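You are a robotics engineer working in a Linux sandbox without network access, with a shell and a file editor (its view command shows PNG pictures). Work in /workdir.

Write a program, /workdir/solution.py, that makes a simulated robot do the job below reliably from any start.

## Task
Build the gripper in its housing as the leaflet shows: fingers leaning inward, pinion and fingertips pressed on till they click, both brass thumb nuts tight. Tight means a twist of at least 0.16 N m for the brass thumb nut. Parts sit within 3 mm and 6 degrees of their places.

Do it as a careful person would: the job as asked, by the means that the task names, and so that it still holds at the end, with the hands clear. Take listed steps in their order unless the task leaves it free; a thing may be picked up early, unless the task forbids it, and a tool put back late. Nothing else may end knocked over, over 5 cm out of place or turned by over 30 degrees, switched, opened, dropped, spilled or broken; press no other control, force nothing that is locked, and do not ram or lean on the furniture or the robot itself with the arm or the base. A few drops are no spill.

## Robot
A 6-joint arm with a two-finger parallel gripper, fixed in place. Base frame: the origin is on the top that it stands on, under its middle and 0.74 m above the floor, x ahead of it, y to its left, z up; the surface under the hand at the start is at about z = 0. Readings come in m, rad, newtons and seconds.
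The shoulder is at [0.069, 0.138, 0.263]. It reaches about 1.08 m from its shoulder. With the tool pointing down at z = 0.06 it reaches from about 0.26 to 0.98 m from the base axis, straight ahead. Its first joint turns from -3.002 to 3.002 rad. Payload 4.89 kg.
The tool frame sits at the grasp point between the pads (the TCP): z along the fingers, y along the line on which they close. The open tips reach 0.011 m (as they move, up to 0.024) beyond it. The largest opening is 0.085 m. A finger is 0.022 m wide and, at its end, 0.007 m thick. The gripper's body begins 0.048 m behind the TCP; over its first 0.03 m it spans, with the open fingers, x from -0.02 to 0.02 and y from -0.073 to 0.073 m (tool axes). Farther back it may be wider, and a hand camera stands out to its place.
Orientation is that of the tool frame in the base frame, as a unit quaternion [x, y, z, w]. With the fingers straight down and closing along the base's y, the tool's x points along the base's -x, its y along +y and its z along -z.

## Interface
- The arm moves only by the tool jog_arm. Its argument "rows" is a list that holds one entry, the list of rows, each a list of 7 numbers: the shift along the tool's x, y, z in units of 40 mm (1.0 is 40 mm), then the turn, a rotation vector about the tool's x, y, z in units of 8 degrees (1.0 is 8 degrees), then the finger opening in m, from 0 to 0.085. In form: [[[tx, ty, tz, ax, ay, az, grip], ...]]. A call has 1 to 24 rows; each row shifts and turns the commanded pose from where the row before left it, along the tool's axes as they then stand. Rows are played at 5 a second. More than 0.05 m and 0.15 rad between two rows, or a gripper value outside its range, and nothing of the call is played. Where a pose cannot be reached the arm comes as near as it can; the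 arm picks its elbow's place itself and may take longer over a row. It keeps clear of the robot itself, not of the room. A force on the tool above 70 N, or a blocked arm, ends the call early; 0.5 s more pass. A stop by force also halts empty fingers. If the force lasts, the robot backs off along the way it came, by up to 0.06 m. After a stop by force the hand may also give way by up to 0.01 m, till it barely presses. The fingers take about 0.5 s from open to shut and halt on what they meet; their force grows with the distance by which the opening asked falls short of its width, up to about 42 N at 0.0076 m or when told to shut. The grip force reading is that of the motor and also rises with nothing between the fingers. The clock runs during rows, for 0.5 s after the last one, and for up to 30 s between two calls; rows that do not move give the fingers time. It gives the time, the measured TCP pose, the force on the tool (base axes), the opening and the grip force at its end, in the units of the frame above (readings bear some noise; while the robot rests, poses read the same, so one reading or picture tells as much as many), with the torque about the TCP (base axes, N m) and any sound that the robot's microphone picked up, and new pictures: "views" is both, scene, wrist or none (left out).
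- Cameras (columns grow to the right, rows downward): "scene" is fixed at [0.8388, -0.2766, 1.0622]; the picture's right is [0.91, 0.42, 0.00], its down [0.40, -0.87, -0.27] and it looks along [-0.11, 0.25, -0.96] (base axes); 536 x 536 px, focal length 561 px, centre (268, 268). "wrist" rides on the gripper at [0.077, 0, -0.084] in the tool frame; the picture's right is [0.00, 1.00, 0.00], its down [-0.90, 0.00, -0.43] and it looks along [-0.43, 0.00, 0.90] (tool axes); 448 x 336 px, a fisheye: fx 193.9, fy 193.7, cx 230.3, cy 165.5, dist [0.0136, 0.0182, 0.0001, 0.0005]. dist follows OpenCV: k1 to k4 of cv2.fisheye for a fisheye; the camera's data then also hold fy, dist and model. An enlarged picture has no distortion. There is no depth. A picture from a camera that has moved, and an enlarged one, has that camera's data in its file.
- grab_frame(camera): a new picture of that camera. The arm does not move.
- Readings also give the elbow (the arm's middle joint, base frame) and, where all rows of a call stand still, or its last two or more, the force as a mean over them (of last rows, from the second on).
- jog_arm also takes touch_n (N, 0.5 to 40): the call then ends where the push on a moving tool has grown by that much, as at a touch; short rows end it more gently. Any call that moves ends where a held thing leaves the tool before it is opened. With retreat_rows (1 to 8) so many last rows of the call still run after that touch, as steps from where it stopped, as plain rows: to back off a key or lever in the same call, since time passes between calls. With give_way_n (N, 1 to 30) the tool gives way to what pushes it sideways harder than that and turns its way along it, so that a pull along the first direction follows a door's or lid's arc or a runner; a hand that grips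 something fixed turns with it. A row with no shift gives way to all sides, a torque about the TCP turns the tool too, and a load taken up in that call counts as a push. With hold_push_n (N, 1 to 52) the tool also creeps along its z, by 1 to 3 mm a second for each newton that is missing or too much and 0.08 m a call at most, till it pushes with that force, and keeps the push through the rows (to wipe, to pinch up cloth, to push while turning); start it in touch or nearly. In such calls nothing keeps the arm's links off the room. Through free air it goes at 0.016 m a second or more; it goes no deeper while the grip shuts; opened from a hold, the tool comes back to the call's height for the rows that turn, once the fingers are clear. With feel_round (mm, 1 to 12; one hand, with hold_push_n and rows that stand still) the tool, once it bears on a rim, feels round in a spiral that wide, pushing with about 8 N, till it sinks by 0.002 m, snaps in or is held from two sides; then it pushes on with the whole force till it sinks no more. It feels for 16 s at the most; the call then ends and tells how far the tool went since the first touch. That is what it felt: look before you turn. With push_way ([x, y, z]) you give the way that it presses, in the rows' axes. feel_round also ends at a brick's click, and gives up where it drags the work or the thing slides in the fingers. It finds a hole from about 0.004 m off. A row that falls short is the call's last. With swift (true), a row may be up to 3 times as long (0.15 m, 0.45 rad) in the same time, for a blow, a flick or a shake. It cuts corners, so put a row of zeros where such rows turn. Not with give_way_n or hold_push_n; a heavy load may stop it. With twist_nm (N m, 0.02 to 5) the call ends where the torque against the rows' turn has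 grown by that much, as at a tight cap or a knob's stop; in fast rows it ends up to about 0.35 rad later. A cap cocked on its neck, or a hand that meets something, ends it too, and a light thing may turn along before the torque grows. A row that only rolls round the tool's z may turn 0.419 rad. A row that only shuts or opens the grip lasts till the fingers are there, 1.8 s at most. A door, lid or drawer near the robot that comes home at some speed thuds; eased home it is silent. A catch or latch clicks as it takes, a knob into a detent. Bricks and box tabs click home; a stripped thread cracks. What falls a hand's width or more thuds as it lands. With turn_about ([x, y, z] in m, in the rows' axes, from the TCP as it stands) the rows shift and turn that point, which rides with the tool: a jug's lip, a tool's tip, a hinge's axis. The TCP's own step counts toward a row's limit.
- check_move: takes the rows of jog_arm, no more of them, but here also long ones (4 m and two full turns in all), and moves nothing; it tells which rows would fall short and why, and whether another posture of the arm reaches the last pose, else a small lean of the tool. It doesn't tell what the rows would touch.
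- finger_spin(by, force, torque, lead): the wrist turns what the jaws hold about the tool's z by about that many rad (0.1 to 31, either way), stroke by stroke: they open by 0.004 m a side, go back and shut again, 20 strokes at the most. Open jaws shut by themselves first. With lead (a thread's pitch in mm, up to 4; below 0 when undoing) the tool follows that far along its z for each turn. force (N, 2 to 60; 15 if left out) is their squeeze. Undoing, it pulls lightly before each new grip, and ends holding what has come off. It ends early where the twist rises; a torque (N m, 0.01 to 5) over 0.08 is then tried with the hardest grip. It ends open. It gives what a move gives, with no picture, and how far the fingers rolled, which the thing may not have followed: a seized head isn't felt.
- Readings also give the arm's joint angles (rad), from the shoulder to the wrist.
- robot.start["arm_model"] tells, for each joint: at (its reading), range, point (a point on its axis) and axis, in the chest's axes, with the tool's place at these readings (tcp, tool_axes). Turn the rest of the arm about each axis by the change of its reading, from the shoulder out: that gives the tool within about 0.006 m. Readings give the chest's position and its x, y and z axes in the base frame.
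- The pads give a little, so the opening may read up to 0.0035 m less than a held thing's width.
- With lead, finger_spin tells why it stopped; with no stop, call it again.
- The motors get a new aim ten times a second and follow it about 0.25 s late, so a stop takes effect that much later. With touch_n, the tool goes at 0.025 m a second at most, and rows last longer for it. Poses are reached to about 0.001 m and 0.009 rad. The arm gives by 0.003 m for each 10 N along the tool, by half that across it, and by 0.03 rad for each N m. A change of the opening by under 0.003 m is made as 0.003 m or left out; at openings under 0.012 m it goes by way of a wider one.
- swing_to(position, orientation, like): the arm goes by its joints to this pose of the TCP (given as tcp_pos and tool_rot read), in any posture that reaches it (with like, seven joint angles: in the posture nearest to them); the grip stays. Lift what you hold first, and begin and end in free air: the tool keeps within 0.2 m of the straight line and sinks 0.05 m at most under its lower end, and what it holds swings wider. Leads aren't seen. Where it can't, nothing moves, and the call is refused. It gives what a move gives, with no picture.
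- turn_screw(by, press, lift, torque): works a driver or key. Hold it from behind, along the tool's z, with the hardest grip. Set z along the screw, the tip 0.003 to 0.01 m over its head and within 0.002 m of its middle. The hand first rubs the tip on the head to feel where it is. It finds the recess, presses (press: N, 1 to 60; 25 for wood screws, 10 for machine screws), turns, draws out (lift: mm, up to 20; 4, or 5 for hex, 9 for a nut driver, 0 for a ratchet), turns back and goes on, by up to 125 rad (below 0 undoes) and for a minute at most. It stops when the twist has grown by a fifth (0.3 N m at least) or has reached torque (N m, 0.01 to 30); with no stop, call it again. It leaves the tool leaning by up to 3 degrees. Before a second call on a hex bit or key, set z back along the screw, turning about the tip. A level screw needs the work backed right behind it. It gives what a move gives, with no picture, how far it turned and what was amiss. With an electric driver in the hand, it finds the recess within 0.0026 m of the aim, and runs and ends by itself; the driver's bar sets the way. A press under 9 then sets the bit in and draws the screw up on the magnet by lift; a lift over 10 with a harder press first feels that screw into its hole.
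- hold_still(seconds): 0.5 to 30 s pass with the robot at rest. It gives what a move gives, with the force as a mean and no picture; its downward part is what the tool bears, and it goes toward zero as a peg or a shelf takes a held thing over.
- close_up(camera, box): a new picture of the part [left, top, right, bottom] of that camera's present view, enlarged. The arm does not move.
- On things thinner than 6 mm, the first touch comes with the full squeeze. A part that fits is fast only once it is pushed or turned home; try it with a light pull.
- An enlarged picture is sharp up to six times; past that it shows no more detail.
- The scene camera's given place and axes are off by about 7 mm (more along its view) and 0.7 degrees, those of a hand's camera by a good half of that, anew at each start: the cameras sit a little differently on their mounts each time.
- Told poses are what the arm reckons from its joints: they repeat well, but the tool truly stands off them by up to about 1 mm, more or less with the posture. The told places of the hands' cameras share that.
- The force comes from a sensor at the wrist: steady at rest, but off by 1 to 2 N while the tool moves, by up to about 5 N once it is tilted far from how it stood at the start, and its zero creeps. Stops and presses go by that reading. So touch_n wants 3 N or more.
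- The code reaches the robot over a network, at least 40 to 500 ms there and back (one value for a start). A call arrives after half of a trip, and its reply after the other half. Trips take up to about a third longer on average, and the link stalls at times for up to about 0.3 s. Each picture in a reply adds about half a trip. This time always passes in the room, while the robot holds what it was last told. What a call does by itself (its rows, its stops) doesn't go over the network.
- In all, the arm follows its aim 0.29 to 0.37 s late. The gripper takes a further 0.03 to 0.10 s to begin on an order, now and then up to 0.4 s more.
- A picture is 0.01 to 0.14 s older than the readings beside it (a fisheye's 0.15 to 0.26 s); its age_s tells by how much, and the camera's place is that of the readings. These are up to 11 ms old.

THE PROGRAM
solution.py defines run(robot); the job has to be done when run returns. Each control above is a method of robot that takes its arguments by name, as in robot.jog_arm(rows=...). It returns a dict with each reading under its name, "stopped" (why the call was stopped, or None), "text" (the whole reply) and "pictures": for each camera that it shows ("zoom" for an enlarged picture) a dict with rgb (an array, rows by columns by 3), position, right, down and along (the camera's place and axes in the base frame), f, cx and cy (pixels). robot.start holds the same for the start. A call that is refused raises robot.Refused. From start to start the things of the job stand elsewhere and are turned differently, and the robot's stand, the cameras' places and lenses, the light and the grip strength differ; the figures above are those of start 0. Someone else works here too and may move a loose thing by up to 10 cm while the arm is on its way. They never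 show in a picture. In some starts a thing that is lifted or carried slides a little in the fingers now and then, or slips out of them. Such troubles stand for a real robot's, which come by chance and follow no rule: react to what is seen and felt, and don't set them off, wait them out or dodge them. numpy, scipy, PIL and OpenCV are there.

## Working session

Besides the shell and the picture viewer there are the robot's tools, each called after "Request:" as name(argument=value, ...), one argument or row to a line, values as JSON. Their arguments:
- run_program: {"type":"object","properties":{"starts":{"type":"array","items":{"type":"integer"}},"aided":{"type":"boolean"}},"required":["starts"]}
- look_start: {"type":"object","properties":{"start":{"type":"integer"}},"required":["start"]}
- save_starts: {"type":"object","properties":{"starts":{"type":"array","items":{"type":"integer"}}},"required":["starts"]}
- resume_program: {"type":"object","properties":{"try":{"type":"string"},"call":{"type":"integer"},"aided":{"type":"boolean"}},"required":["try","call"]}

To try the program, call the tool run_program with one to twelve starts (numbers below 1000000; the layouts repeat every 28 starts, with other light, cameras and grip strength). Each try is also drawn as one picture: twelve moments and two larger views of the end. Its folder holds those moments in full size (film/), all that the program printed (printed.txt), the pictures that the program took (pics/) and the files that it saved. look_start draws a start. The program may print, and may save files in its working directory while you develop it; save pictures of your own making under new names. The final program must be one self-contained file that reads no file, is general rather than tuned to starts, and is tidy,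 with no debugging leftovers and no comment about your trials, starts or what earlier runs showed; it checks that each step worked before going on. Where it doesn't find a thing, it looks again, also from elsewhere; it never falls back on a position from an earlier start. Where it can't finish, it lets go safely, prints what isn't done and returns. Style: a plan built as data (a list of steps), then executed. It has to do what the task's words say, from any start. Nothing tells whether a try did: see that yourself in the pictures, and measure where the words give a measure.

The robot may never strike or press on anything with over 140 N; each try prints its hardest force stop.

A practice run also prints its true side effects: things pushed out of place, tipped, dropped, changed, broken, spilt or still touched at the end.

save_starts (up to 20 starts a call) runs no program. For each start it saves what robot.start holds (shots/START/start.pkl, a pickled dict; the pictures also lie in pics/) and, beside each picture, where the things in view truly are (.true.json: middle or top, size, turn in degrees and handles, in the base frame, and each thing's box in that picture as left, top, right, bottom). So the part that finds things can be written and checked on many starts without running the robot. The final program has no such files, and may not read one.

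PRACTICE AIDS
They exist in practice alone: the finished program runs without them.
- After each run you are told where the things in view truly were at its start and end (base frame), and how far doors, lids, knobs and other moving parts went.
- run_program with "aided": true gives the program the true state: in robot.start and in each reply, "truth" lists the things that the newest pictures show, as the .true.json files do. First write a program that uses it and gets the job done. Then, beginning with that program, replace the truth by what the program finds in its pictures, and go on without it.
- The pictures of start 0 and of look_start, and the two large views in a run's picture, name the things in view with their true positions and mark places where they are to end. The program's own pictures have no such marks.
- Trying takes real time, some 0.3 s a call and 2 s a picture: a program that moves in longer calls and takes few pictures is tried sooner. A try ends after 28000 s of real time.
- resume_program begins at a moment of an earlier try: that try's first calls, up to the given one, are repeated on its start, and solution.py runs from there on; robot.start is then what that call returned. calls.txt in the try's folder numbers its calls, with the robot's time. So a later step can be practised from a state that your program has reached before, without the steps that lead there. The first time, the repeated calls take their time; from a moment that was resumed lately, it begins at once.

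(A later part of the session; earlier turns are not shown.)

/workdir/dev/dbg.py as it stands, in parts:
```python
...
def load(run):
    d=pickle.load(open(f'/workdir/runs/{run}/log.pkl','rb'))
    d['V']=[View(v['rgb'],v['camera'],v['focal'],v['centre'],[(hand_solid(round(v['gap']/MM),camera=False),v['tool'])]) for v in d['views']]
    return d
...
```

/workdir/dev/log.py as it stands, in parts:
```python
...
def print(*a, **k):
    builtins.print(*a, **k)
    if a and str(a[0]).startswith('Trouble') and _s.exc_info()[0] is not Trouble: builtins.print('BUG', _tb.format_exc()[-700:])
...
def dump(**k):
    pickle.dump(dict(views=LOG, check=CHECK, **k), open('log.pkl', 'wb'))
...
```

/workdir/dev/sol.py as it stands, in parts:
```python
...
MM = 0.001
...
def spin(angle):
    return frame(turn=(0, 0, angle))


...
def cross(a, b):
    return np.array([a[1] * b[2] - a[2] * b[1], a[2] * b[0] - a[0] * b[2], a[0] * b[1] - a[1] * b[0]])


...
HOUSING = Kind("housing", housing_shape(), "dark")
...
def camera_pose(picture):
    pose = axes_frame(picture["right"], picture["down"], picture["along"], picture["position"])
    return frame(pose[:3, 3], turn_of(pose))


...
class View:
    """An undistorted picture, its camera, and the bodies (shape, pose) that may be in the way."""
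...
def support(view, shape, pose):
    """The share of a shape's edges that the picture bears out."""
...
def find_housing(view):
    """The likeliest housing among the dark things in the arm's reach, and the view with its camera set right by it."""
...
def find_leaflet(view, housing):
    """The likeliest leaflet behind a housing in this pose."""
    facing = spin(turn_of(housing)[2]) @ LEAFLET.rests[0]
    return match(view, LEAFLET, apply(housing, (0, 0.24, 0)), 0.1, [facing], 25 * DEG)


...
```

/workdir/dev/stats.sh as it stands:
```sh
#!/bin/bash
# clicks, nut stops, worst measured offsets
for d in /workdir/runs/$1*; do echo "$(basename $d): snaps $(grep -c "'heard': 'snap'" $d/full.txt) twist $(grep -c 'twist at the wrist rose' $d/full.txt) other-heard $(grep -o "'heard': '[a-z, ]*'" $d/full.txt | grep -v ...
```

Request:
run_program(
  starts=[113,115],
)

```text
start 113: the program ran to its end; ended at 1129 s after 450 calls; force stops 0; side effects: none; picture: runs/062_start113/film.png
truly, at the start (base frame, m): servo middle [0.371, -0.384, 0.022], turned 50.0 degrees; toothed rack middle [0.672, -0.476, 0.016], turned 135.0 degrees; gripper finger middle [0.532, -0.058, 0.032], turned -44.0 degrees; toothed rack middle [0.573, -0.469, 0.016], turned 142.0 degrees; gripper finger middle [0.321, -0.352, 0.032], turned 171.0 degrees; cover plate middle [0.845, -0.411, 0.009], turned 163.0 degrees; pinion middle [0.648, -0.236, 0.005], turned -75.0 degrees; fingertip middle [0.512, -0.27, 0.008], turned 43.0 degrees; fingertip middle [0.758, -0.267, 0.008], turned 86.0 degrees; brass thumb nut middle [0.599, -0.56, 0.007], turned -76.0 degrees; brass thumb nut middle [0.927, -0.467, 0.007], turned -101.0 degrees
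truly, at the end (base frame, m): servo middle [0.672, -0.347, 0.054], turned -45.0 degrees; toothed rack middle [0.686, -0.346, 0.086], turned 135.0 degrees; gripper finger middle [0.699, -0.374, 0.11], turned 135.0 degrees; toothed rack middle [0.644, -0.333, 0.086], turned -46.0 degrees; gripper finger middle [0.63, -0.304, 0.11], turned -45.0 degrees; cover plate middle [0.665, -0.339, 0.088], turned 135.0 degrees; fingertip middle [0.635, -0.308, 0.146], turned 135.0 degrees; fingertip middle [0.695, -0.369, 0.146], turned 135.0 degrees; brass thumb nut middle [0.697, -0.307, 0.091], turned -88.0 degrees; brass thumb nut middle [0.632, -0.372, 0.091], turned -141.0 degrees; leaflet middle [0.913, -0.202, 0.133], turned -50.0 degrees; roller middle [0.856, -0.658, 0.008], turned -45.0 degrees; roller middle [0.904, -0.642, 0.008], turned -45.0 degrees; roller middle [0.887, -0.689, 0.008], turned -45.0 degrees
Trouble: the fingers did not close on the pinion as they should.
 done 11
BUG NoneType: None

start 115: the program ran to its end; ended at 1194 s after 481 calls; force stops 0; side effects: none; picture: runs/062_start115/film.png
truly, at the start (base frame, m): servo middle [0.7, -0.213, 0.022], turned 127.0 degrees; toothed rack middle [1.053, -0.121, 0.016], turned -105.0 degrees; gripper finger middle [0.576, -0.251, 0.032], turned -24.0 degrees; toothed rack middle [0.987, -0.385, 0.016], turned -86.0 degrees; gripper finger middle [0.912, -0.191, 0.032], turned -175.0 degrees; cover plate middle [0.919, -0.062, 0.009], turned 100.0 degrees; pinion middle [0.633, -0.187, 0.005], turned 168.0 degrees; fingertip middle [0.611, -0.06, 0.008], turned 32.0 degrees; fingertip middle [0.764, -0.247, 0.008], turned 5.0 degrees; brass thumb nut middle [0.866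, -0.353, 0.007], turned -5.0 degrees; brass thumb nut middle [0.835, 0.023, 0.007], turned -39.0 degrees; leaflet middle [0.728, 0.168, 0.133], turned 1.0 degrees
truly, at the end (base frame, m): servo middle [0.77, -0.12, 0.054], turned 0.0 degrees; toothed rack middle [0.779, -0.11, 0.086], turned -180.0 degrees; gripper finger middle [0.809, -0.121, 0.11], turned -180.0 degrees; toothed rack middle [0.741, -0.131, 0.086], turned -1.0 degrees; gripper finger middle [0.711, -0.12, 0.11], turned 0.0 degrees; cover plate middle [0.76, -0.12, 0.089], turned 180.0 degrees; fingertip middle [0.803, -0.121, 0.146], turned -180.0 degrees; fingertip middle [0.717, -0.12, 0.146], turned -180.0 degrees; brass thumb nut middle [0.76, -0.166, 0.091], turned -26.0 degrees; brass thumb nut middle [0.76, -0.074, 0.091], turned -88.0 degrees; leaflet middle [0.728, 0.168, 0.133], turned 1.0 degrees; roller middle [1.12, -0.21, 0.008], turned 0.0 degrees; roller middle [1.143, -0.165, 0.008], turned 0.0 degrees; roller middle [1.165, -0.21, 0.008], turned 0.0 degrees
   SLID [-0.73 -0.15 -0.47 -0.    0.    0.  ] q 0.67 gap 21.9 pic 102
 done 11
```

```bash
cd /workdir && dev/stats.sh 062; grep -n "housing\|Trouble" runs/062*/full.txt | head; sed -n '/== pinion/,/== first/p' runs/062_start113/full.txt | head -40 | cut -c1-200; cat src/80_work.py
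```

```text
062_start113: snaps 3 twist 2 other-heard  feel 0 pressedFalse 0 measured 12 minq q 0.74 took 14 q 0.67 q 0.68  inspect -> 0.56 -> 0.72  None 1 study 0
062_start115: snaps 3 twist 2 other-heard  feel 1 pressedFalse 0 measured 13 minq q 0.69 took 16 q 0.60 q 0.67  inspect -> 0.60 -> 0.65  None 0 study 0
runs/062_start113/full.txt:1:housing [ 664.84 -339.     -0.21    0.02   -0.    -44.96] mount [-0.53  2.32  3.62 -0.04  0.    0.04]
runs/062_start113/full.txt:13:Trouble: the fingers did not close on the pinion as they should.
runs/062_start115/full.txt:1:housing [ 759.52 -120.92    0.94   -0.02   -0.01   -0.09] mount [-2.47  6.24  5.47  0.22 -0.07 -0.12]
== pinion call 81 t 165.7 cpu 53
   inspect pinion q 0.70 -> 0.80 [ 648. -235.    4.] up 1.00 pic 41
Trouble: the fingers did not close on the pinion as they should.
   inspect pinion q 0.00 -> None pic 44
   inspect pinion q 0.68 -> 0.80 [ 701. -252.    4.] up 1.00 pic 46
   took w39 tilt 0 [ 0.04 -0.14  0.71 -0.   -0.01  0.09] q 0.85 gap 39.3 pic 48
   lined [-0.13  0.2   9.37  0.02 -0.    0.09] seen [ 0.31 -0.04 -0.3 ] pic 52
   #111 jog_arm {'touch_n': 4} | stopped in row 7: the force on the tool changed by as much as was asked | {} z 96.5 F [0.0, 0.1, 0.2] gap 39.3
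   entered [ 0.3  -0.64  1.44 -0.03  0.02  0.04]
   #112 jog_arm {'hold_push_n': 10} | None | {'mean force': [-2.17, 1.84, 9.09]} z 96.2 F [-2.7, 2.3, 11.3] gap 39.3
   #113 jog_arm {'hold_push_n': 14} | None | {'mean force': [-3.55, 2.89, 12.83]} z 96.2 F [-3.7, 2.9, 13.2] gap 39.3
   #114 jog_arm {'hold_push_n': 18} | None | {'mean force': [-4.72, 3.83, 16.98]} z 96.1 F [-4.9, 3.9, 17.6] gap 39.3
   #115 jog_arm {'hold_push_n': 22} | None | {'mean force': [-5.69, 4.65, 19.94], 'heard': 'snap'} z 95.2 F [-5.7, 4.5, 20.1] gap 39.3
   #116 jog_arm {'hold_push_n': 2} | None | {'mean force': [-1.48, 1.29, 6.1]} z 95.3 F [-0.5, 0.7, 2.7] gap 39.3
   pressed True [ 0.19 -0.55  0.24]
   measured [ 0.48 -0.19  0.52 -0.   -0.01  0.17] q 0.85 pic 56
The pinion is in.
== first rack call 123 t 249.3 cpu 79
# ---------------------------------------------------------------- handling the parts

SQUEEZE = 8 * MM    # the opening asked falls short of the width by this much
PITCH = 1 * MM      # of the studs' thread
TIGHT = 0.25        # N m, well over the least that counts as tight

# How far a pose may be off in a fit: three shifts and three turns.
NEARLY_KNOWN = (MM, MM, MM, 0.1 * DEG, 0.1 * DEG, 0.3 * DEG)
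ABOUT_TO_TAKE = (3 * MM, 3 * MM, 0.5 * MM, 1e-5, 1e-5, 5 * DEG)
HELD = (0.5 * MM, 0.2 * MM, 0.5 * MM, 0.03 * DEG, 0.05 * DEG, 0.2 * DEG)
SLID = (0.5 * MM, 0.2 * MM, 3 * MM, 0.03 * DEG, 3 * DEG, 0.2 * DEG)
TURNED = (3 * MM, 0.2 * MM, 3 * MM, 0.03 * DEG, 5 * DEG, 0.2 * DEG)
PUT_IN = (2 * MM, 2 * MM, 2 * MM, 0.1 * DEG, 0.1 * DEG, 2 * DEG)
ASKEW = (4 * MM, 4 * MM, 4 * MM, 5 * DEG, 5 * DEG, 5 * DEG)

# The parts that can still move once they are in: a step of that motion, and how far their pose may be off.
PLAY = {PINION: (spin(6.7 * DEG), (0.5 * MM, 0.5 * MM, 0.1 * MM, 1e-5, 1e-5, 5 * DEG)),
        RACK: (frame(1.5 * MM * EX), (2 * MM, 0.7 * MM, 0.1 * MM, 1e-5, 1e-5, DEG))}


def pose_in_hand(view, shape, known, tool):
    """The pose of a held part: the known one, unless the picture speaks clearly for a slide or a turn."""
    options = [(1, known), (1, fit_pose(shape, [view], known, HELD, MM, tool, MM))]
    downward = tool @ frame(turn=np.arctan2(-tool[2, 0], -tool[2, 2]) * EY)
    for x, z in product((0, -2.5 * MM, 2.5 * MM), np.arange(-2.5, 11, 2.5) * MM):
        pose = fit_pose(shape, [view], frame(downward[:3, :3] @ (x, 0, z)) @ known, SLID, 1.5 * MM, downward, MM)
        options.append(((0.55 if x else 0.65) - 6 * apart(pose, known)[0], pose))
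    if support(view, shape, options[1][1]) < 0.6:
        for x, z, turn in product(*[np.arange(-8, 9, 4) * MM] * 2, (-9 * DEG, 0, 9 * DEG)):
            turned = tool @ frame((x, 0, z), turn * EY) @ inv(tool) @ known
            options.append((0.62, fit_pose(shape, [view], turned, TURNED, 2.5 * MM, tool)))
    return max(options, key=lambda option: option[0] * support(view, shape, option[1]))[1]


class Hand:
    """Takes parts, carries them and sets them down."""

    def __init__(self, bench):
        self.bench, self.arm = bench, bench.arm
        self.grip = None

    @property
    def carried(self):
        """The held part, with its pose in the base frame."""
        return Thing(self.bench.held.kind, self.arm.tool @ self.bench.held.pose)

    @property
    def present_grip(self):
        """The grip after any slide. One up between the fingers is left out: they then touch the table first."""
        hold = self.bench.held.pose.copy()
        hold[2, 3] = max(hold[2, 3], self.grip.hold[2, 3])
        return replace(self.grip, hold=hold)

    def tool_for(self, pose):
        return pose @ inv(self.bench.held.pose)

    def is_holding(self):
        return -4 * MM < self.arm.gap - self.grip.width < 2.5 * MM

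    def fetch(self, thing, view, seat):
        """Take a part so that it can go on its seat, first moving it to a better place if need be."""
        bench, kind = self.bench, thing.kind
        for _ in range(7):
            grip, way = next_move(thing, seat, bench.room(but=thing))
            if grip is None:
                self.drag(thing)
            else:
                with bench.attempting(grip.tool_for(thing.pose)):
                    self.take(thing, grip, view)
                if way is None:
                    return
                with bench.attempting(self.tool_for(way.pose)):
                    thing = self.set_down(way)
            thing, view = bench.find(kind, thing)
        raise Trouble(f"the {kind.name} does not come to lie handy")

    def drag(self, thing):
        """Draw a part into the open, with the shut fingers pressed lightly on top of it."""
        bench, arm = self.bench, self.arm
        touch, shift = way_to_drag(thing, bench.room(but=thing))
        arm.opening, over = 0, raised(touch, SKIM)
        with bench.attempting(touch):
            bench.travel(raised(shift @ touch, HOVER))
            if not arm.move(shift @ over, over, rest=2, touch_n=8):
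                arm.move(raised(touch, -3 * MM), step=MM, touch_n=3)
                pressed = raised(arm.tool, -1.5 * MM)
                arm.move(pressed, pressed, shift @ pressed, step=3 * MM, touch_n=15)
                thing.pose = frame((arm.tool - pressed)[:3, 3] * (1, 1, 0)) @ thing.pose
            if arm.move(raised(arm.tool, SKIM), shift @ over, raised(shift @ touch, HOVER), touch_n=12):
                raise Trouble(f"the hand met something as it left the {thing.kind.name}")

    def take(self, thing, grip, top_view):
        bench, arm, kind = self.bench, self.arm, thing.kind
        arm.opening, self.grip = grip.wide, grip
        bench.travel(raised(grip.tool_for(thing.pose), HOVER))
        view = arm.wrist_view(thing.middle, kind.shape.radius + 0.012).among(bench.bodies(but=thing))
        poses = [fit_pose(kind.shape, views, thing.pose, ABOUT_TO_TAKE, reach * MM)
                 for views, reach in (([top_view, view], 1.5), ([view], 1.5), ([view], 3))]
        pose = max(poses, key=lambda pose: support(view, kind.shape, pose) + 0.15 * (pose is poses[0]))
        if support(view, kind.shape, pose) < 0.35:
            raise Trouble(f"the {kind.name} is not where it was")
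        if arm.move(grip.tool_for(pose), rest=1, touch_n=8):
            raise Trouble(f"the hand met something on its way to the {kind.name}")
        arm.set_fingers(max(0, grip.width - SQUEEZE))
        if not -2 * MM < arm.gap - grip.width < 1.5 * MM:
            raise Trouble(f"the fingers did not close on the {kind.name} as they should")
        bench.loose.remove(thing)
        bench.barred.clear()
        hold = grip.hold.copy()
        hold[[0, 2], 3] = (inv(arm.tool) @ pose)[[0, 2], 3]
        bench.held = Thing(kind, hold)
        if arm.move(*bench.room().way_up(arm.tool, arm.gap, bench.held), rest=1):
            raise Trouble(f"the {kind.name} did not come up")
        self.see_held()

    def see_held(self):
        """Learn from a picture how the part lies in the fingers, also if it has slid."""
        arm, held, shape = self.arm, self.bench.held, self.bench.held.kind.shape
        if not self.is_holding():
            raise Trouble(f"the {held.kind.name} has left the fingers")
        view = arm.wrist_view(self.carried.middle, shape.radius + 0.01).among(self.bench.fixed_bodies())
        pose = pose_in_hand(view, shape, self.carried.pose, arm.tool)
        held.pose, held.support = inv(arm.tool) @ pose, support(view, shape, pose)

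    def let_go(self, opening):
        """Open the fingers; gives the part as it was left."""
        thing = self.carried
        self.arm.set_fingers(opening)
        self.bench.held = None
        return thing

    def set_down(self, way):
        """Set the held part on the table; gives it as a loose part."""
        bench, arm, kind = self.bench, self.arm, self.bench.held.kind
        pose, thing, wide = way.pose, way.outcome(kind), hand_solid(round(self.grip.wide / MM))
        bench.travel(self.tool_for(raised(pose, CRUISE)))
        bench.notice(arm.wrist_view(thing.middle, 0.08).among([self.carried.body]), LIKELY)
        bench.travel(self.tool_for(raised(pose, 0.025)))
        self.see_held()
        room, tool = bench.room(), self.present_grip.tool_for(pose)
        if (min(room.gap_to(*thing.body), room.gap_to(wide, tool)) < 0
                or room.clearance(tool, self.grip.wide, strained=True) < -4 * MM):
            raise Trouble(f"there is no room at the spot for the {kind.name}")
        arm.move(self.tool_for(raised(pose, 8 * MM)), touch_n=5)
        arm.move(self.tool_for(raised(pose, -4 * MM)), step=2 * MM, touch_n=3)
        if min(room.height_of(*self.carried.body), room.height_of(wide, arm.tool)) > 4 * MM + kind.shape.radius / 5:
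            raise Trouble(f"something is in the way of the {kind.name}")
        self.let_go(self.grip.wide)
        bench.loose.append(thing)
        arm.rise(HOVER)
        return thing

    def put_aside(self):
        """Set the held part down on a free spot."""
        bench, kind, room, grip = self.bench, self.bench.held.kind, self.bench.room(), self.present_grip
        spots = free_spots(room, self.carried.middle * (1, 1, 0), kind.shape.radius)
        way = best_way_down(kind, grip)
        way = way and next(places_for(way, grip, spots, room), None)
        if way is None:
            raise Trouble(f"there is no place to set the {kind.name} down")
        with bench.attempting(self.tool_for(way.pose)):
            self.set_down(way)

    def recover(self):
        """After a mishap: get clear, and be rid of what is held, or look where it may have fallen."""
        bench, arm = self.bench, self.arm
        arm.follow([], rest=2)
        lost = bench.held and not self.is_holding() and self.carried
        if lost:
            bench.fallen.add(lost.kind)
            bench.held = None
        if not bench.held and self.grip:
            arm.set_fingers(max(arm.opening, self.grip.loose))
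        if arm.tool[2, 3] < bench.table + 0.2:
            arm.move(within_reach(raised(arm.tool, HOVER)), touch_n=15)
        if lost:
            bench.look_over(np.r_[lost.middle[:2], bench.table])
        elif bench.held:
            self.put_aside()

    def withdraw(self):
        """End with empty fingers, high over the work; what is still held is first lowered till it bears."""
        arm = self.arm
        with suppress(Trouble):
            if self.bench.held:
                arm.rise(self.bench.table - arm.tool[2, 3], touch_n=4)
                self.let_go(self.grip.wide)
            arm.move(within_reach(raised(arm.tool, max(0, 0.3 - arm.tool[2, 3]))))


class Builder:
    """Carries out the steps of the plan."""

    def __init__(self, bench):
        self.bench, self.arm, self.hand = bench, bench.arm, Hand(bench)
        self.done = {}          # for each step: where its part was meant to go, and the part
        self.misplaced = None   # a part that lies wrongly in the housing, and a picture of it

    def carry_out(self, step):
        bench, hand = self.bench, self.hand
        place = bench.housing.pose @ frame(np.multiply(step.at, MM), step.yaw * DEG * EZ)
        found, self.misplaced = self.misplaced or bench.find(step.kind), None
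        hand.fetch(*found, place)
        _, twin = best_seat(step.kind, hand.grip, place, bench.room()) or (0, None)
        if twin is None:
            raise Trouble(f"the hand has no room to put the {step.name} in")
        self.arm.clicked = False
        seen = self.mesh(step, twin) if step.fixing == "mesh" else self.enter(step, twin)
        if not hand.is_holding():
            raise Trouble(f"the {step.name} has left the fingers")
        if step.fixing == "screw":
            fixed = self.screw(self.height_over(seen))
        else:
            fixed = step.fixing != "click" or self.press(seen)
        thing, seat = hand.let_go(max(self.arm.gap, hand.grip.loose)), self.seat_for(step, twin)
        thing.pose = seat if step.fixing == "screw" else seat @ inv(seen) @ thing.pose
        self.confirm(step, thing, twin, fixed)

    def seat_for(self, step, place):
        """The place, shifted with the part that this one has to meet; a rack also has to clear the wall behind it."""
        if not step.meets:
            return place
        meant, other = self.done[step.meets]
        point = np.multiply(step.meets_at, MM)
        shift = apply(inv(place) @ other.pose @ inv(meant) @ place, point) - point
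        return place @ frame(shift * (1, 0.3 if step.fixing == "mesh" else 1, 0))

    def keep_track_of(self, name, view):
        """Bring the pose of an earlier step's part up to date with a picture, if it can have moved."""
        meant, thing = self.done[name]
        if thing.kind not in PLAY:
            return
        shape, (motion, spread) = thing.kind.shape, PLAY[thing.kind]
        view = view.among([self.bench.housing.body, *(other.body for other in self.bench.fitted if other is not thing)])
        poses = [fit_pose(shape, [view], thing.pose @ moved, spread, 2 * MM, meant)
                 for moved in (np.eye(4), motion, inv(motion))]
        pose = max([thing.pose, *poses], key=partial(support, view, shape))
        if support(view, shape, pose) > 0.45:
            thing.pose = min(pose @ thing.kind.twins, key=lambda twin: apart(twin, meant)[1])

    def housing_shift(self, view, thing):
        """How far the housing seems to be off its known pose in a picture that also shows this part."""
        housing = self.bench.housing.pose
        view = view.among([other.body for other in (*self.bench.fitted, thing)])
        return fit_pose(HOUSING.shape, [view], housing, NEARLY_KNOWN, 1.5 * MM) @ inv(housing)

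    def housing_view(self):
        return self.arm.wrist_view(apply(self.bench.housing.pose, (0, 0, 0.07)), 0.085)

    def height_over(self, seat):
        return self.hand.carried.pose[2, 3] - seat[2, 3]

    def is_held_well(self, step, place):
        """Whether the part lies so that the hand has room at its place, can push it and, if a nut, can turn it."""
        tool = self.hand.tool_for(place)
        free = self.bench.room().clearance(tool, self.hand.grip.loose, least_wall_gap=-0.01, strained=True)
        if step.fixing == "screw" and (free < 1.5 * MM or norm((tool - place)[:2, 3]) > 2 * MM):
            return False
        return self.bench.held.support > 0.3 and free > -0.5 * MM and tilt_of(tool) < 7 * DEG

    def sight_seat(self, step, place):
        """The held part's seat as the camera sees it from here."""
        view, carried = self.housing_view(), self.hand.carried
        shift = self.housing_shift(view, carried)
        if step.meets:
            self.keep_track_of(step.meets, view.among([carried.body]).moved(inv(shift)))
        return shift @ self.seat_for(step, place)

    def line_up(self, step, place):
        """Bring the held part to just over its seat; gives the seat as the camera sees it from there."""
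        bench, arm, hand, corners = self.bench, self.arm, self.hand, step.kind.shape.corners
        height = max(step.depth * MM, bench.table + RIM - place[2, 3]) + 0.018
        bench.travel(hand.tool_for(raised(self.seat_for(step, place), height)))
        for tries in range(5):
            hand.see_held()
            if not self.is_held_well(step, place):
                raise Trouble(f"the {step.name} does not lie well in the fingers")
            if tries < 2:
                seen = self.sight_seat(step, place)
            goal = raised(seen, (step.depth + 3) * MM)
            off = apply(hand.carried.pose, corners) - apply(goal, corners)
            if tries and norm(off[:, :2], axis=1).max() < (0.35 + 0.1 * tries) * MM:
                break
            tool = part_way(arm.tool, hand.tool_for(goal), 0.7 if tries and abs(off).max() < 1.5 * MM else 1)
            above = raised(tool, max(4 * MM, off[:, 2].mean()))
            if arm.move(above, above, tool, rest=2, touch_n=5):
                raise Trouble(f"the {step.name} met something over its place")
        return seen

    def enter(self, step, place):
        """Lower the held part till it rests in its place; push a tight fit on, and feel round on a rim."""
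        arm = self.arm
        caught = (step.rests + min(2.5, (step.depth - step.rests) / 2)) * MM
        for width in (2, 3.5):
            seen = self.line_up(step, place)
            self.lower_to(seen)
            pushes = [{}] * (step.fixing == "click") + [{"feel_round": width}]
            for push in pushes:
                if self.height_over(seen) > caught and not arm.clicked:
                    self.push(12, **push)
            if self.height_over(seen) < caught + 0.8 * MM or arm.clicked:
                return seen
            arm.rise(0.012)
        raise Trouble(f"the {step.name} does not go in")

    def mesh(self, step, place):
        """Lower a rack into the pinion's teeth. Sliding on them would only turn the pinion, so lift and aim anew."""
        arm, clear = self.arm, (step.depth + 2) * MM
        for across in (0.25, 0.7, -0.2, 1.1):
            seen = self.line_up(step, place)
            for along in (0, 0, 0.6, -0.6):
                aim = seen @ frame((along * MM, across * MM, 0))
                arm.move(self.hand.tool_for(raised(aim, clear)), rest=1, touch_n=5)
                self.lower_to(aim, MM)
                if 2.5 * MM < self.height_over(seen) < 7 * MM:
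                    self.push(8)
                if self.height_over(seen) < 3 * MM:
                    return seen
                arm.rise(clear - self.height_over(seen), rest=1)
        raise Trouble(f"the {step.name} does not go in")

    def lower_to(self, seat, pace=2 * MM):
        self.arm.move(self.hand.tool_for(raised(seat, -4 * MM)), step=pace, touch_n=4)

    def push(self, *forces, **feeling):
        """Push along the tool with these forces in turn, till something clicks; then ease off."""
        arm = self.arm
        for force in forces:
            if not arm.clicked:
                arm.follow([], rest=3, hold_push_n=force, **feeling)
        arm.follow([], rest=3, hold_push_n=2)

    def press(self, seat):
        """Push the held part till it clicks, and take back what the push has shifted it sideways."""
        arm = self.arm
        if not arm.clicked:
            self.push(10, 14, 18, 22, 25)
        off = (self.hand.carried.pose - seat)[:3, 3] * (1, 1, 0)
        if arm.clicked and norm(off) > 0.8 * MM:
            arm.move(frame(-off) @ arm.tool, rest=2, touch_n=8)
        return arm.clicked

    def press_from_above(self, thing):
        """Push on top of a part with shut fingers till it clicks."""
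        arm, shape = self.arm, thing.kind.shape
        top = apply(thing.pose, shape.corners[:, 2].max() * EZ)
        tool = rolled(top + finger_reach(0) * EZ, -EZ, roll_of(arm.tool))
        arm.opening = 0
        self.bench.travel(raised(tool, 0.02))
        arm.move(raised(tool, -4 * MM), step=3 * MM, touch_n=4)
        self.push(15, 25, 35)
        return arm.clicked

    def screw(self, height):
        """Turn the nut between the fingers down its stud, by about this height; tells whether it came tight."""
        arm = self.arm
        level = arm.tool[2, 3]
        lowest = level - max(height, 0) - 1.5 * MM
        while level > lowest + 0.1 * MM:
            by = min(31, 2 * np.pi * (level - lowest) / PITCH)
            reply = arm.call("finger_spin", by=by, force=20, torque=TIGHT, lead=PITCH / MM)
            arm.aim, arm.opening = arm.tool, arm.gap
            if reply["stopped"]:
                return "twist" in reply["stopped"]
            level -= max(reply["fingers rolled"], 1) / (2 * np.pi) * PITCH
            if abs(level - arm.tool[2, 3]) > 0.7 * MM:
                arm.rise(level - arm.tool[2, 3], rest=1)
        return False

    def regrip(self, thing):
        """Bring the open fingers round a part in the housing again, as they held it before."""
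        bench, arm, grip = self.bench, self.arm, self.hand.grip
        arm.opening = grip.loose
        bench.travel(raised(grip.tool_for(thing.pose), 0.025))
        if arm.move(grip.tool_for(thing.pose), rest=1, touch_n=8):
            raise Trouble(f"the hand met something on its way back to the {thing.kind.name}")

    def screw_on(self, thing, place):
        """Go back to a nut that is on its stud, and turn it further."""
        self.regrip(thing)
        return self.screw(thing.pose[2, 3] - place[2, 3])

    def shift(self, thing, place):
        """Go back to a part that is in but off to one side, and slide it to its place."""
        arm, grip = self.arm, self.hand.grip
        self.regrip(thing)
        arm.set_fingers(grip.width - SQUEEZE)
        arm.move(grip.tool_for(raised(place, (thing.pose - place)[2, 3])), rest=2, touch_n=10)
        arm.set_fingers(grip.loose)
        thing.pose = arm.tool @ grip.hold

    def measure(self, thing):
        """Draw back from a part in the housing and look at it from two sides; gives the picture from above."""
        bench, arm, shape = self.bench, self.arm, thing.kind.shape
        arm.rise(0.03, rest=2)
        bench.loose.append(thing)
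        views = []
        for from_above in (False, True):
            if from_above:
                bench.face(apply(thing.pose, shape.skin[::8]), 0.17, but=thing)
            shift = self.housing_shift(self.housing_view(), thing)
            view = arm.wrist_view(thing.middle, shape.radius + 0.01)
            views.append(view.moved(inv(shift)).among(bench.fixed_bodies()))
        bench.loose.remove(thing)

        def borne_out(pose):
            return np.mean([support(view, shape, pose) for view in views])

        poses = [fit_pose(shape, views, raised(thing.pose, up * MM), PUT_IN, 1.5 * MM) for up in (0, 3)]
        pose = max(poses, key=borne_out)
        if borne_out(pose) < 0.62:
            poses = [fit_pose(shape, views, raised(thing.pose, up * MM), ASKEW, 5 * MM) for up in (0, 5, 10)]
            pose = max([pose, *poses], key=lambda other: borne_out(other) * (1 if other is pose else 0.85))
        thing.pose = pose
        thing.support = borne_out(thing.pose)
        return views[-1]

    def confirm(self, step, thing, place, fixed):
        """Check that the part sits in its place and is fixed, and see to what lacks; else have it taken out."""
        bench, pressed = self.bench, False
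        for remedies_left in (3, 2, 1, 0):
            view = self.measure(thing)
            if thing.support < 0.3 and not self.arm.clicked:
                bench.fallen.add(step.kind)
                raise Trouble(f"the {step.name} is not to be seen in the housing")
            off = inv(place) @ thing.pose
            aside, turned = norm(off[:2, 3]), tilt_of(off) if step.kind.fold > 2 else norm(turn_of(off))
            in_line = aside < (1.8 if remedies_left > 1 else 2.7) * MM and turned < 4 * DEG
            if fixed and (in_line and off[2, 3] < 2 * MM or self.arm.clicked and not remedies_left):
                bench.fitted.append(thing)
                self.done[step.name] = place, thing
                return
            bench.loose.append(thing)
            astray = aside > 5 * MM or turned > 8 * DEG or off[2, 3] > (step.rests + 2) * MM
            if not remedies_left or astray and not self.arm.clicked or pressed:
                break
            with suppress(Trouble):
                if not in_line:
                    self.shift(thing, place)
                elif step.fixing == "screw":
                    fixed = self.screw_on(thing, place)
                elif step.fixing == "click":
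                    fixed = self.press_from_above(thing)
                    pressed = not fixed and off[2, 3] < 0.7 * step.rests * MM
            bench.loose.remove(thing)
        if not astray:
            thing.suppose_facing(-EZ)
        self.misplaced = thing, view
        raise Trouble(f"the {step.name} does not sit right")
```

```bash
cd /workdir/dev && cat > t55.py <<'EOF'
from dbg import *
import os
HL=pickle.load(open('HL28.pkl','rb')); part=int(sys.argv[1])
ids=sorted(int(x) for x in os.listdir('/workdir/shots'))[::-1][part::2]
T0=time.time(); out=[]
for s in ids:
    if time.time()-T0>540: break
    st=pickle.load(open(f'/workdir/shots/{s}/start.pkl','rb')); H,L=HL[s%28]
    p=st['pictures']['scene']; v=View(p['rgb'],camera_pose(p),p['f'],(p['cx'],p['cy']))
    h,view=find_housing(v)
    ways=[(pose, find_leaflet(view, pose)) for pose in (h.pose, h.pose @ spin(np.pi))]
    merits=[support(view, HOUSING.shape, pose) + l.support for pose, l in ways]
    pose,l=ways[np.argmax(merits)]
    out.append((s,h.support,norm((pose-H)[:2,3])/MM,np.degrees(np.arctan2(np.cross(pose[:3,0],H[:3,0])[2],pose[:3,0]@H[:3,0])),abs(merits[0]-merits[1]),l.support,norm((inv(pose)@l.pose-inv(H)@L)[:2,3])/MM))
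    pickle.dump(np.array(out),open(f'/tmp/t55_{part}.pkl','wb'))
print(len(out),len(ids))
EOF
(timeout 570 python t55.py 0 & timeout 570 python t55.py 1; wait); python -c "
import pickle,numpy as np
np.set_printoptions(precision=2,suppress=True)
a=np.vstack([pickle.load(open(f'/tmp/t55_{p}.pkl','rb')) for p in (0,1)]); print(len(a))
for c,sg in ((1,1),(2,-1),(3,0),(4,1),(5,1),(6,-1)):
    k=a[:,c]*sg if sg else -abs(a[:,c]); print(c); print(a[np.argsort(k)[:4]])"
```

```text
37 95
36 95
73
1
[[2047.      0.58   14.83    1.16    0.48    0.5    20.22]
 [2058.      0.61    3.33    0.44    0.18    0.33    8.98]
 [2071.      0.61    4.79    0.44    0.31    0.36   17.64]
 [2065.      0.61   13.05    0.93    0.14    0.43    8.45]]
2
[[2079.      0.62   31.97   -0.      0.3     0.43   10.  ]
 [2023.      0.67   31.37    0.87    0.24    0.34    6.52]
 [2056.      0.64   29.32    0.21    0.2     0.3     9.52]
 [2035.      0.68   26.28   -0.52    0.4     0.48    1.95]]
3
[[2016.      0.66   15.01    1.88    0.4     0.52   10.38]
 [2045.      0.67   20.77    1.63    0.25    0.37   20.64]
 [2017.      0.68   11.31    1.52    0.47    0.5    12.26]
 [2049.      0.65   14.14   -1.42    0.26    0.4     4.2 ]]
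4
[[2065.      0.61   13.05    0.93    0.14    0.43    8.45]
 [2064.      0.66   24.61   -1.05    0.17    0.34   20.38]
 [2028.      0.65   25.41    1.01    0.17    0.28    7.13]
 [2058.      0.61    3.33    0.44    0.18    0.33    8.98]]
5
[[2061.      0.7    14.61   -0.02    0.19    0.28   15.81]
 [2028.      0.65   25.41    1.01    0.17    0.28    7.13]
 [2056.      0.64   29.32    0.21    0.2     0.3     9.52]
 [2078.      0.66   19.42   -0.52    0.24    0.32    3.1 ]]
6
[[2019.      0.63   17.39   -0.4     0.4     0.51   22.11]
 [2045.      0.67   20.77    1.63    0.25    0.37   20.64]
 [2064.      0.66   24.61   -1.05    0.17    0.34   20.38]
 [2047.      0.58   14.83    1.16    0.48    0.5    20.22]]
```

Request:
run_program(
  starts=[120,121,122,123,124,125,126,127],
)

```text
start 120: the program ran to its end; ended at 1161 s after 450 calls; force stops 0; side effects: none; picture: runs/063_start120/film.png
truly, at the start (base frame, m): servo middle [0.573, -0.185, 0.022], turned -48.0 degrees; toothed rack middle [0.743, 0.135, 0.016], turned 19.0 degrees; gripper finger middle [0.76, -0.048, 0.032], turned -69.0 degrees; toothed rack middle [0.873, -0.154, 0.016], turned 96.0 degrees; gripper finger middle [0.625, 0.1, 0.032], turned -5.0 degrees; cover plate middle [0.861, 0.01, 0.009], turned 170.0 degrees; pinion middle [0.588, -0.119, 0.005], turned 111.0 degrees; fingertip middle [0.814, -0.11, 0.008], turned -147.0 degrees; fingertip middle [0.625, -0.038, 0.008], turned 19.0 degrees; brass thumb nut middle [0.887, 0.11, 0.007], turned -132.0 degrees; brass thumb nut middle [0.952, -0.032, 0.007], turned -110.0 degrees
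truly, at the end (base frame, m): servo middle [0.72, 0.03, 0.054], turned 0.0 degrees; toothed rack middle [0.73, 0.041, 0.086], turned 180.0 degrees; gripper finger middle [0.661, 0.029, 0.11], turned 0.0 degrees; toothed rack middle [0.691, 0.019, 0.086], turned 0.0 degrees; gripper finger middle [0.761, 0.03, 0.11], turned 180.0 degrees; cover plate middle [0.71, 0.03, 0.089], turned -180.0 degrees; fingertip middle [0.667, 0.029, 0.146], turned 180.0 degrees; fingertip middle [0.754, 0.03, 0.146], turned 180.0 degrees; brass thumb nut middle [0.71, -0.016, 0.091], turned -160.0 degrees; brass thumb nut middle [0.71, 0.076, 0.091], turned -136.0 degrees; leaflet middle [0.701, 0.313, 0.133], turned -1.0 degrees; roller middle [1.07, -0.06, 0.008], turned 0.0 degrees; roller middle [1.093, -0.015, 0.008], turned 0.0 degrees; roller middle [1.115, -0.06, 0.008], turned 0.0 degrees
   SLID [ 1.   -0.06  0.03 -0.   -0.16 -0.05] q 0.79 gap 40.0 pic 28
   SLID [-0.95 -0.02 -0.79 -0.    0.    0.02] q 0.68 gap 39.2 pic 44
   SLID [-1.67  0.05  3.05 -0.    5.04  0.02] q 0.68 gap 18.4 pic 176
 done 11

start 121: the program ran to its end; ended at 1178 s after 468 calls; force stops 0; side effects: none; picture: runs/063_start121/film.png
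truly, at the start (base frame, m): servo middle [0.361, -0.364, 0.022], turned 114.0 degrees; toothed rack middle [0.706, -0.368, 0.016], turned 162.0 degrees; gripper finger middle [0.564, -0.29, 0.032], turned -84.0 degrees; toothed rack middle [0.692, -0.496, 0.016], turned -74.0 degrees; gripper finger middle [0.579, -0.499, 0.032], turned -70.0 degrees; cover plate middle [0.644, -0.618, 0.009], turned 40.0 degrees; pinion middle [0.428, -0.294, 0.005], turned -100.0 degrees; fingertip middle [0.495, -0.315, 0.008], turned -105.0 degrees; fingertip middle [0.486, -0.134, 0.008], turned -142.0 degrees; brass thumb nut middle [0.513, -0.517, 0.007], turned -48.0 degrees; brass thumb nut middle [0.906, -0.528, 0.007], turned -10.0 degrees
truly, at the end (base frame, m): servo middle [0.602, -0.417, 0.054], turned -45.0 degrees; toothed rack middle [0.573, -0.404, 0.086], turned -45.0 degrees; gripper finger middle [0.559, -0.375, 0.11], turned -46.0 degrees; toothed rack middle [0.615, -0.417, 0.086], turned 135.0 degrees; gripper finger middle [0.629, -0.446, 0.11], turned 135.0 degrees; cover plate middle [0.594, -0.41, 0.089], turned 135.0 degrees; fingertip middle [0.625, -0.441, 0.146], turned 135.0 degrees; fingertip middle [0.563, -0.38, 0.146], turned 135.0 degrees; brass thumb nut middle [0.561, -0.443, 0.091], turned -99.0 degrees; brass thumb nut middle [0.626, -0.378, 0.091], turned -81.0 degrees; leaflet middle [0.799, -0.235, 0.133], turned -42.0 degrees; roller middle [0.785, -0.728, 0.008], turned -45.0 degrees; roller middle [0.833, -0.713, 0.008], turned -45.0 degrees
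   SLID [ 0.47 -0.    3.07 -0.    1.14 -0.01] q 0.88 gap 40.0 pic 29
   SLID [-2.4   0.01  3.44 -0.   -2.6  -0.04] q 0.86 gap 18.7 pic 134
 done 11

start 122: the program ran to its end; ended at 1130 s after 456 calls; force stops 0; side effects: none; picture: runs/063_start122/film.png
truly, at the start (base frame, m): servo middle [0.573, -0.216, 0.022], turned 100.0 degrees; toothed rack middle [0.707, -0.465, 0.016], turned -150.0 degrees; gripper finger middle [0.533, -0.357, 0.032], turned -75.0 degrees; toothed rack middle [0.788, -0.575, 0.016], turned 139.0 degrees; gripper finger middle [0.438, -0.186, 0.032], turned -101.0 degrees; cover plate middle [0.727, -0.264, 0.009], turned -163.0 degrees; pinion middle [0.456, -0.304, 0.005], turned 21.0 degrees; fingertip middle [0.611, -0.129, 0.008], turned 173.0 degrees; fingertip middle [0.475, -0.439, 0.008], turned -6.0 degrees; brass thumb nut middle [0.612, -0.538, 0.007], turned 3.0 degrees; brass thumb nut middle [0.734, -0.641, 0.007], turned -2.0 degrees
truly, at the end (base frame, m): servo middle [0.672, -0.347, 0.054], turned -45.0 degrees; toothed rack middle [0.686, -0.346, 0.086], turned 136.0 degrees; gripper finger middle [0.701, -0.374, 0.11], turned 135.0 degrees; toothed rack middle [0.644, -0.333, 0.086], turned -45.0 degrees; gripper finger middle [0.631, -0.305, 0.11], turned -45.0 degrees; cover plate middle [0.664, -0.339, 0.089], turned 135.0 degrees; fingertip middle [0.696, -0.37, 0.146], turned 135.0 degrees; fingertip middle [0.635, -0.309, 0.146], turned 135.0 degrees; brass thumb nut middle [0.697, -0.307, 0.091], turned -26.0 degrees; brass thumb nut middle [0.632, -0.372, 0.091], turned -8.0 degrees; leaflet middle [0.837, -0.129, 0.133], turned -43.0 degrees; roller middle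 [0.856, -0.658, 0.008], turned -45.0 degrees; roller middle [0.904, -0.642, 0.008], turned -45.0 degrees; roller middle [0.887, -0.689, 0.008], turned -45.0 degrees
 done 11

start 123: the program ran to its end; ended at 1419 s after 489 calls; force stops 0; side effects: none; picture: runs/063_start123/film.png
truly, at the start (base frame, m): servo middle [0.492, -0.311, 0.022], turned 112.0 degrees; toothed rack middle [0.438, -0.595, 0.016], turned 52.0 degrees; gripper finger middle [0.53, -0.273, 0.032], turned 69.0 degrees; toothed rack middle [0.895, -0.655, 0.016], turned -5.0 degrees; gripper finger middle [0.444, -0.266, 0.032], turned 17.0 degrees; cover plate middle [0.567, -0.688, 0.009], turned 34.0 degrees; pinion middle [0.607, -0.348, 0.005], turned -17.0 degrees; fingertip middle [0.532, -0.559, 0.008], turned -178.0 degrees; fingertip middle [0.283, -0.587, 0.008], turned 144.0 degrees; brass thumb nut middle [0.644, -0.599, 0.007], turned 115.0 degrees; brass thumb nut middle [0.513, -0.774, 0.007], turned -152.0 degrees; leaflet middle [0.74, -0.261, 0.133], turned -46.0 degrees
truly, at the end (base frame, m): servo middle [0.601, -0.488, 0.054], turned -45.0 degrees; toothed rack middle [0.573, -0.475, 0.086], turned -45.0 degrees; gripper finger middle [0.629, -0.516, 0.11], turned 135.0 degrees; toothed rack middle [0.615, -0.488, 0.086], turned 135.0 degrees; gripper finger middle [0.559, -0.446, 0.11], turned -45.0 degrees; cover plate middle [0.594, -0.482, 0.088], turned 135.0 degrees; fingertip middle [0.625, -0.512, 0.146], turned 135.0 degrees; fingertip middle [0.564, -0.451, 0.146], turned 135.0 degrees; brass thumb nut middle [0.561, -0.513, 0.091], turned 85.0 degrees; brass thumb nut middle [0.626, -0.448, 0.091], turned -160.0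 degrees; leaflet middle [0.74, -0.261, 0.133], turned -46.0 degrees; roller middle [0.785, -0.799, 0.008], turned -45.0 degrees; roller middle [0.833, -0.783, 0.008], turned -45.0 degrees; roller middle [0.817, -0.831, 0.008], turned -45.0 degrees; roller middle [0.865, -0.815, 0.008], turned -45.0 degrees
   SLID [-3.13 -0.04  6.1  -0.    2.78 -0.  ] q 0.92 gap 18.4 pic 167
   SLID [-3.27 -0.02  5.76 -0.    2.44  0.02] q 0.93 gap 18.4 pic 187
 done 11

start 124: the program ran to its end; ended at 1238 s after 465 calls; force stops 0; side effects: none; picture: runs/063_start124/film.png
truly, at the start (base frame, m): servo middle [0.611, 0.096, 0.022], turned -4.0 degrees; toothed rack middle [0.849, -0.021, 0.016], turned -29.0 degrees; gripper finger middle [0.532, -0.265, 0.032], turned -70.0 degrees; toothed rack middle [0.691, -0.259, 0.016], turned -168.0 degrees; gripper finger middle [0.564, -0.031, 0.032], turned 11.0 degrees; cover plate middle [0.874, -0.287, 0.009], turned -23.0 degrees; pinion middle [0.525, -0.17, 0.005], turned -84.0 degrees; fingertip middle [0.452, -0.154, 0.008], turned -37.0 degrees; fingertip middle [0.593, -0.16, 0.008], turned 13.0 degrees; brass thumb nut middle [0.952, -0.326, 0.007], turned 86.0 degrees; brass thumb nut middle [0.885, -0.102, 0.007], turned -11.0 degrees
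truly, at the end (base frame, m): servo middle [0.77, -0.12, 0.054], turned 0.0 degrees; toothed rack middle [0.741, -0.13, 0.086], turned 0.0 degrees; gripper finger middle [0.81, -0.12, 0.11], turned -179.0 degrees; toothed rack middle [0.78, -0.11, 0.086], turned -179.0 degrees; gripper finger middle [0.711, -0.12, 0.11], turned -1.0 degrees; cover plate middle [0.76, -0.12, 0.089], turned 0.0 degrees; fingertip middle [0.804, -0.12, 0.146], turned -180.0 degrees; fingertip middle [0.717, -0.12, 0.146], turned -180.0 degrees; brass thumb nut middle [0.76, -0.166, 0.091], turned 62.0 degrees; brass thumb nut middle [0.76, -0.074, 0.091], turned -38.0 degrees; leaflet middle [0.877, 0.14, 0.133], turned 2.0 degrees; roller middle [1.12, -0.21, 0.008], turned 0.0 degrees; roller middle [1.143, -0.165, 0.008], turned 0.0 degrees; roller middle [1.165, -0.21, 0.008], turned 0.0 degrees
   SLID [-0.65  0.13 -0.48  0.    0.   -0.03] q 0.77 gap 20.0 pic 27
   SLID [ 5.21 -0.04  7.21  0.   13.53 -0.03] q 0.66 gap 12.1 pic 62
Trouble: the first rack does not lie well in the fingers.
   SLID [ 0.03  0.18  3.67 -0.   -0.29 -0.06] q 0.90 gap 16.1 pic 97
   SLID [-1.11 -0.11  0.52  0.    0.05 -0.05] q 0.96 gap 18.5 pic 170
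   SLID [-0.03 -0.09  2.23  0.    0.01 -0.02] q 0.94 gap 18.7 pic 195
 done 11

start 125: the program ran to its end; ended at 1386 s after 531 calls; force stops 0; side effects: none; picture: runs/063_start125/film.png
truly, at the start (base frame, m): servo middle [0.227, -0.516, 0.022], turned -122.0 degrees; toothed rack middle [0.431, -0.684, 0.016], turned -46.0 degrees; gripper finger middle [0.278, -0.581, 0.032], turned -123.0 degrees; toothed rack middle [0.562, -0.784, 0.016], turned 115.0 degrees; gripper finger middle [0.433, -0.415, 0.032], turned -126.0 degrees; cover plate middle [0.725, -0.673, 0.009], turned -84.0 degrees; pinion middle [0.295, -0.471, 0.005], turned -112.0 degrees; fingertip middle [0.374, -0.614, 0.008], turned 153.0 degrees; fingertip middle [0.49, -0.461, 0.008], turned -155.0 degrees; brass thumb nut middle [0.51, -0.64, 0.007], turned 154.0 degrees; brass thumb nut middle [0.577, -0.641, 0.007], turned 121.0 degrees
truly, at the end (base frame, m): servo middle [0.46, -0.559, 0.054], turned -45.0 degrees; toothed rack middle [0.432, -0.545, 0.086], turned -45.0 degrees; gripper finger middle [0.417, -0.517, 0.11], turned -45.0 degrees; toothed rack middle [0.474, -0.559, 0.086], turned 135.0 degrees; gripper finger middle [0.488, -0.587, 0.11], turned 135.0 degrees; cover plate middle [0.452, -0.552, 0.088], turned -45.0 degrees; fingertip middle [0.422, -0.521, 0.146], turned 135.0 degrees; fingertip middle [0.339, -0.308, 0.01], turned -88.0 degrees; brass thumb nut middle [0.42, -0.584, 0.091], turned 107.0 degrees; brass thumb nut middle [0.485, -0.519, 0.091], turned 74.0 degrees; leaflet middle [0.608, -0.343, 0.133], turned -38.0 degrees
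   SLID [ 1.15  0.03  0.34  0.    3.64 -0.11] q 0.78 gap 12.0 pic 53
Trouble: the arm stopped on its way: stopped in row 12: the held thing left the tool; the commanded pose is now the measured one.
Trouble: the arm stopped on its way: stopped in row 11: the held thing left the tool; the commanded pose is now the measured one.
Trouble: the fingertip did not come up.
Trouble: there is no clear way for the arm.
Trouble: there is no clear way for the arm.
Trouble: there is no clear way for the arm.
Trouble: there is no clear way for the arm.
Trouble: there is no clear way for the arm.
Trouble: there is no clear way for the arm.
Trouble: there is no clear way for the arm.
Trouble: there is no clear way for the arm.
Trouble: there is no clear way for the arm.
Not done: second fingertip
 done 10

start 126: the program ran to its end; ended at 1220 s after 472 calls; force stops 0; side effects: none; picture: runs/063_start126/film.png
truly, at the start (base frame, m): servo middle [0.453, -0.167, 0.022], turned 167.0 degrees; toothed rack middle [0.542, -0.454, 0.016], turned -9.0 degrees; gripper finger middle [0.603, -0.244, 0.032], turned 55.0 degrees; toothed rack middle [0.751, -0.241, 0.016], turned -37.0 degrees; gripper finger middle [0.577, -0.387, 0.032], turned -75.0 degrees; cover plate middle [0.88, -0.387, 0.009], turned 81.0 degrees; pinion middle [0.55, -0.168, 0.005], turned 142.0 degrees; fingertip middle [0.59, -0.133, 0.008], turned -49.0 degrees; fingertip middle [0.506, -0.351, 0.008], turned 14.0 degrees; brass thumb nut middle [0.777, -0.635, 0.007], turned -76.0 degrees; brass thumb nut middle [0.779, -0.448, 0.007], turned -104.0 degrees
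truly, at the end (base frame, m): servo middle [0.672, -0.347, 0.054], turned -45.0 degrees; toothed rack middle [0.644, -0.334, 0.086], turned -45.0 degrees; gripper finger middle [0.7, -0.374, 0.11], turned 135.0 degrees; toothed rack middle [0.687, -0.346, 0.086], turned 135.0 degrees; gripper finger middle [0.63, -0.305, 0.11], turned -45.0 degrees; cover plate middle [0.665, -0.34, 0.089], turned 135.0 degrees; fingertip middle [0.634, -0.309, 0.146], turned 135.0 degrees; fingertip middle [0.696, -0.37, 0.146], turned 135.0 degrees; brass thumb nut middle [0.632, -0.372, 0.091], turned -95.0 degrees; brass thumb nut middle [0.697, -0.307, 0.091], turned -126.0 degrees; leaflet middle [0.892, -0.156, 0.133], turned -46.0 degrees; roller middle [0.887, -0.689, 0.008], turned -45.0 degrees
 done 11

start 127: the program ran to its end; ended at 1151 s after 451 calls; force stops 0; side effects: none; picture: runs/063_start127/film.png
truly, at the start (base frame, m): servo middle [0.407, -0.304, 0.022], turned 47.0 degrees; toothed rack middle [0.491, -0.629, 0.016], turned 144.0 degrees; gripper finger middle [0.392, -0.385, 0.032], turned -146.0 degrees; toothed rack middle [0.592, -0.513, 0.016], turned -168.0 degrees; gripper finger middle [0.483, -0.536, 0.032], turned 143.0 degrees; cover plate middle [0.91, -0.504, 0.009], turned -126.0 degrees; pinion middle [0.545, -0.317, 0.005], turned 76.0 degrees; fingertip middle [0.474, -0.389, 0.008], turned -33.0 degrees; fingertip middle [0.708, -0.335, 0.008], turned -102.0 degrees; brass thumb nut middle [0.786, -0.467, 0.007], turned 59.0 degrees; brass thumb nut middle [0.777, -0.6, 0.007], turned -68.0 degrees; leaflet middle [0.799, -0.185, 0.133], turned -49.0 degrees
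truly, at the end (base frame, m): servo middle [0.672, -0.418, 0.054], turned -45.0 degrees; toothed rack middle [0.687, -0.417, 0.086], turned 135.0 degrees; gripper finger middle [0.7, -0.446, 0.11], turned 135.0 degrees; toothed rack middle [0.644, -0.404, 0.086], turned -45.0 degrees; cover plate middle [0.664, -0.41, 0.089], turned -45.0 degrees; fingertip middle [0.635, -0.38, 0.146], turned 135.0 degrees; fingertip middle [0.696, -0.442, 0.146], turned 135.0 degrees; brass thumb nut middle [0.632, -0.443, 0.091], turned 45.0 degrees; brass thumb nut middle [0.697, -0.378, 0.091], turned -109.0 degrees; leaflet middle [0.799, -0.185, 0.133], turned -49.0 degrees; roller middle [0.856, -0.728, 0.008], turned -45.0 degrees; roller middle [0.904, -0.713, 0.008], turned -45.0 degrees; roller middle [0.887, -0.76, 0.008], turned -45.0 degrees
   SLID [ 0.81  0.07  0.45  0.    0.53 -0.08] q 0.82 gap 40.0 pic 28
 done 11
```

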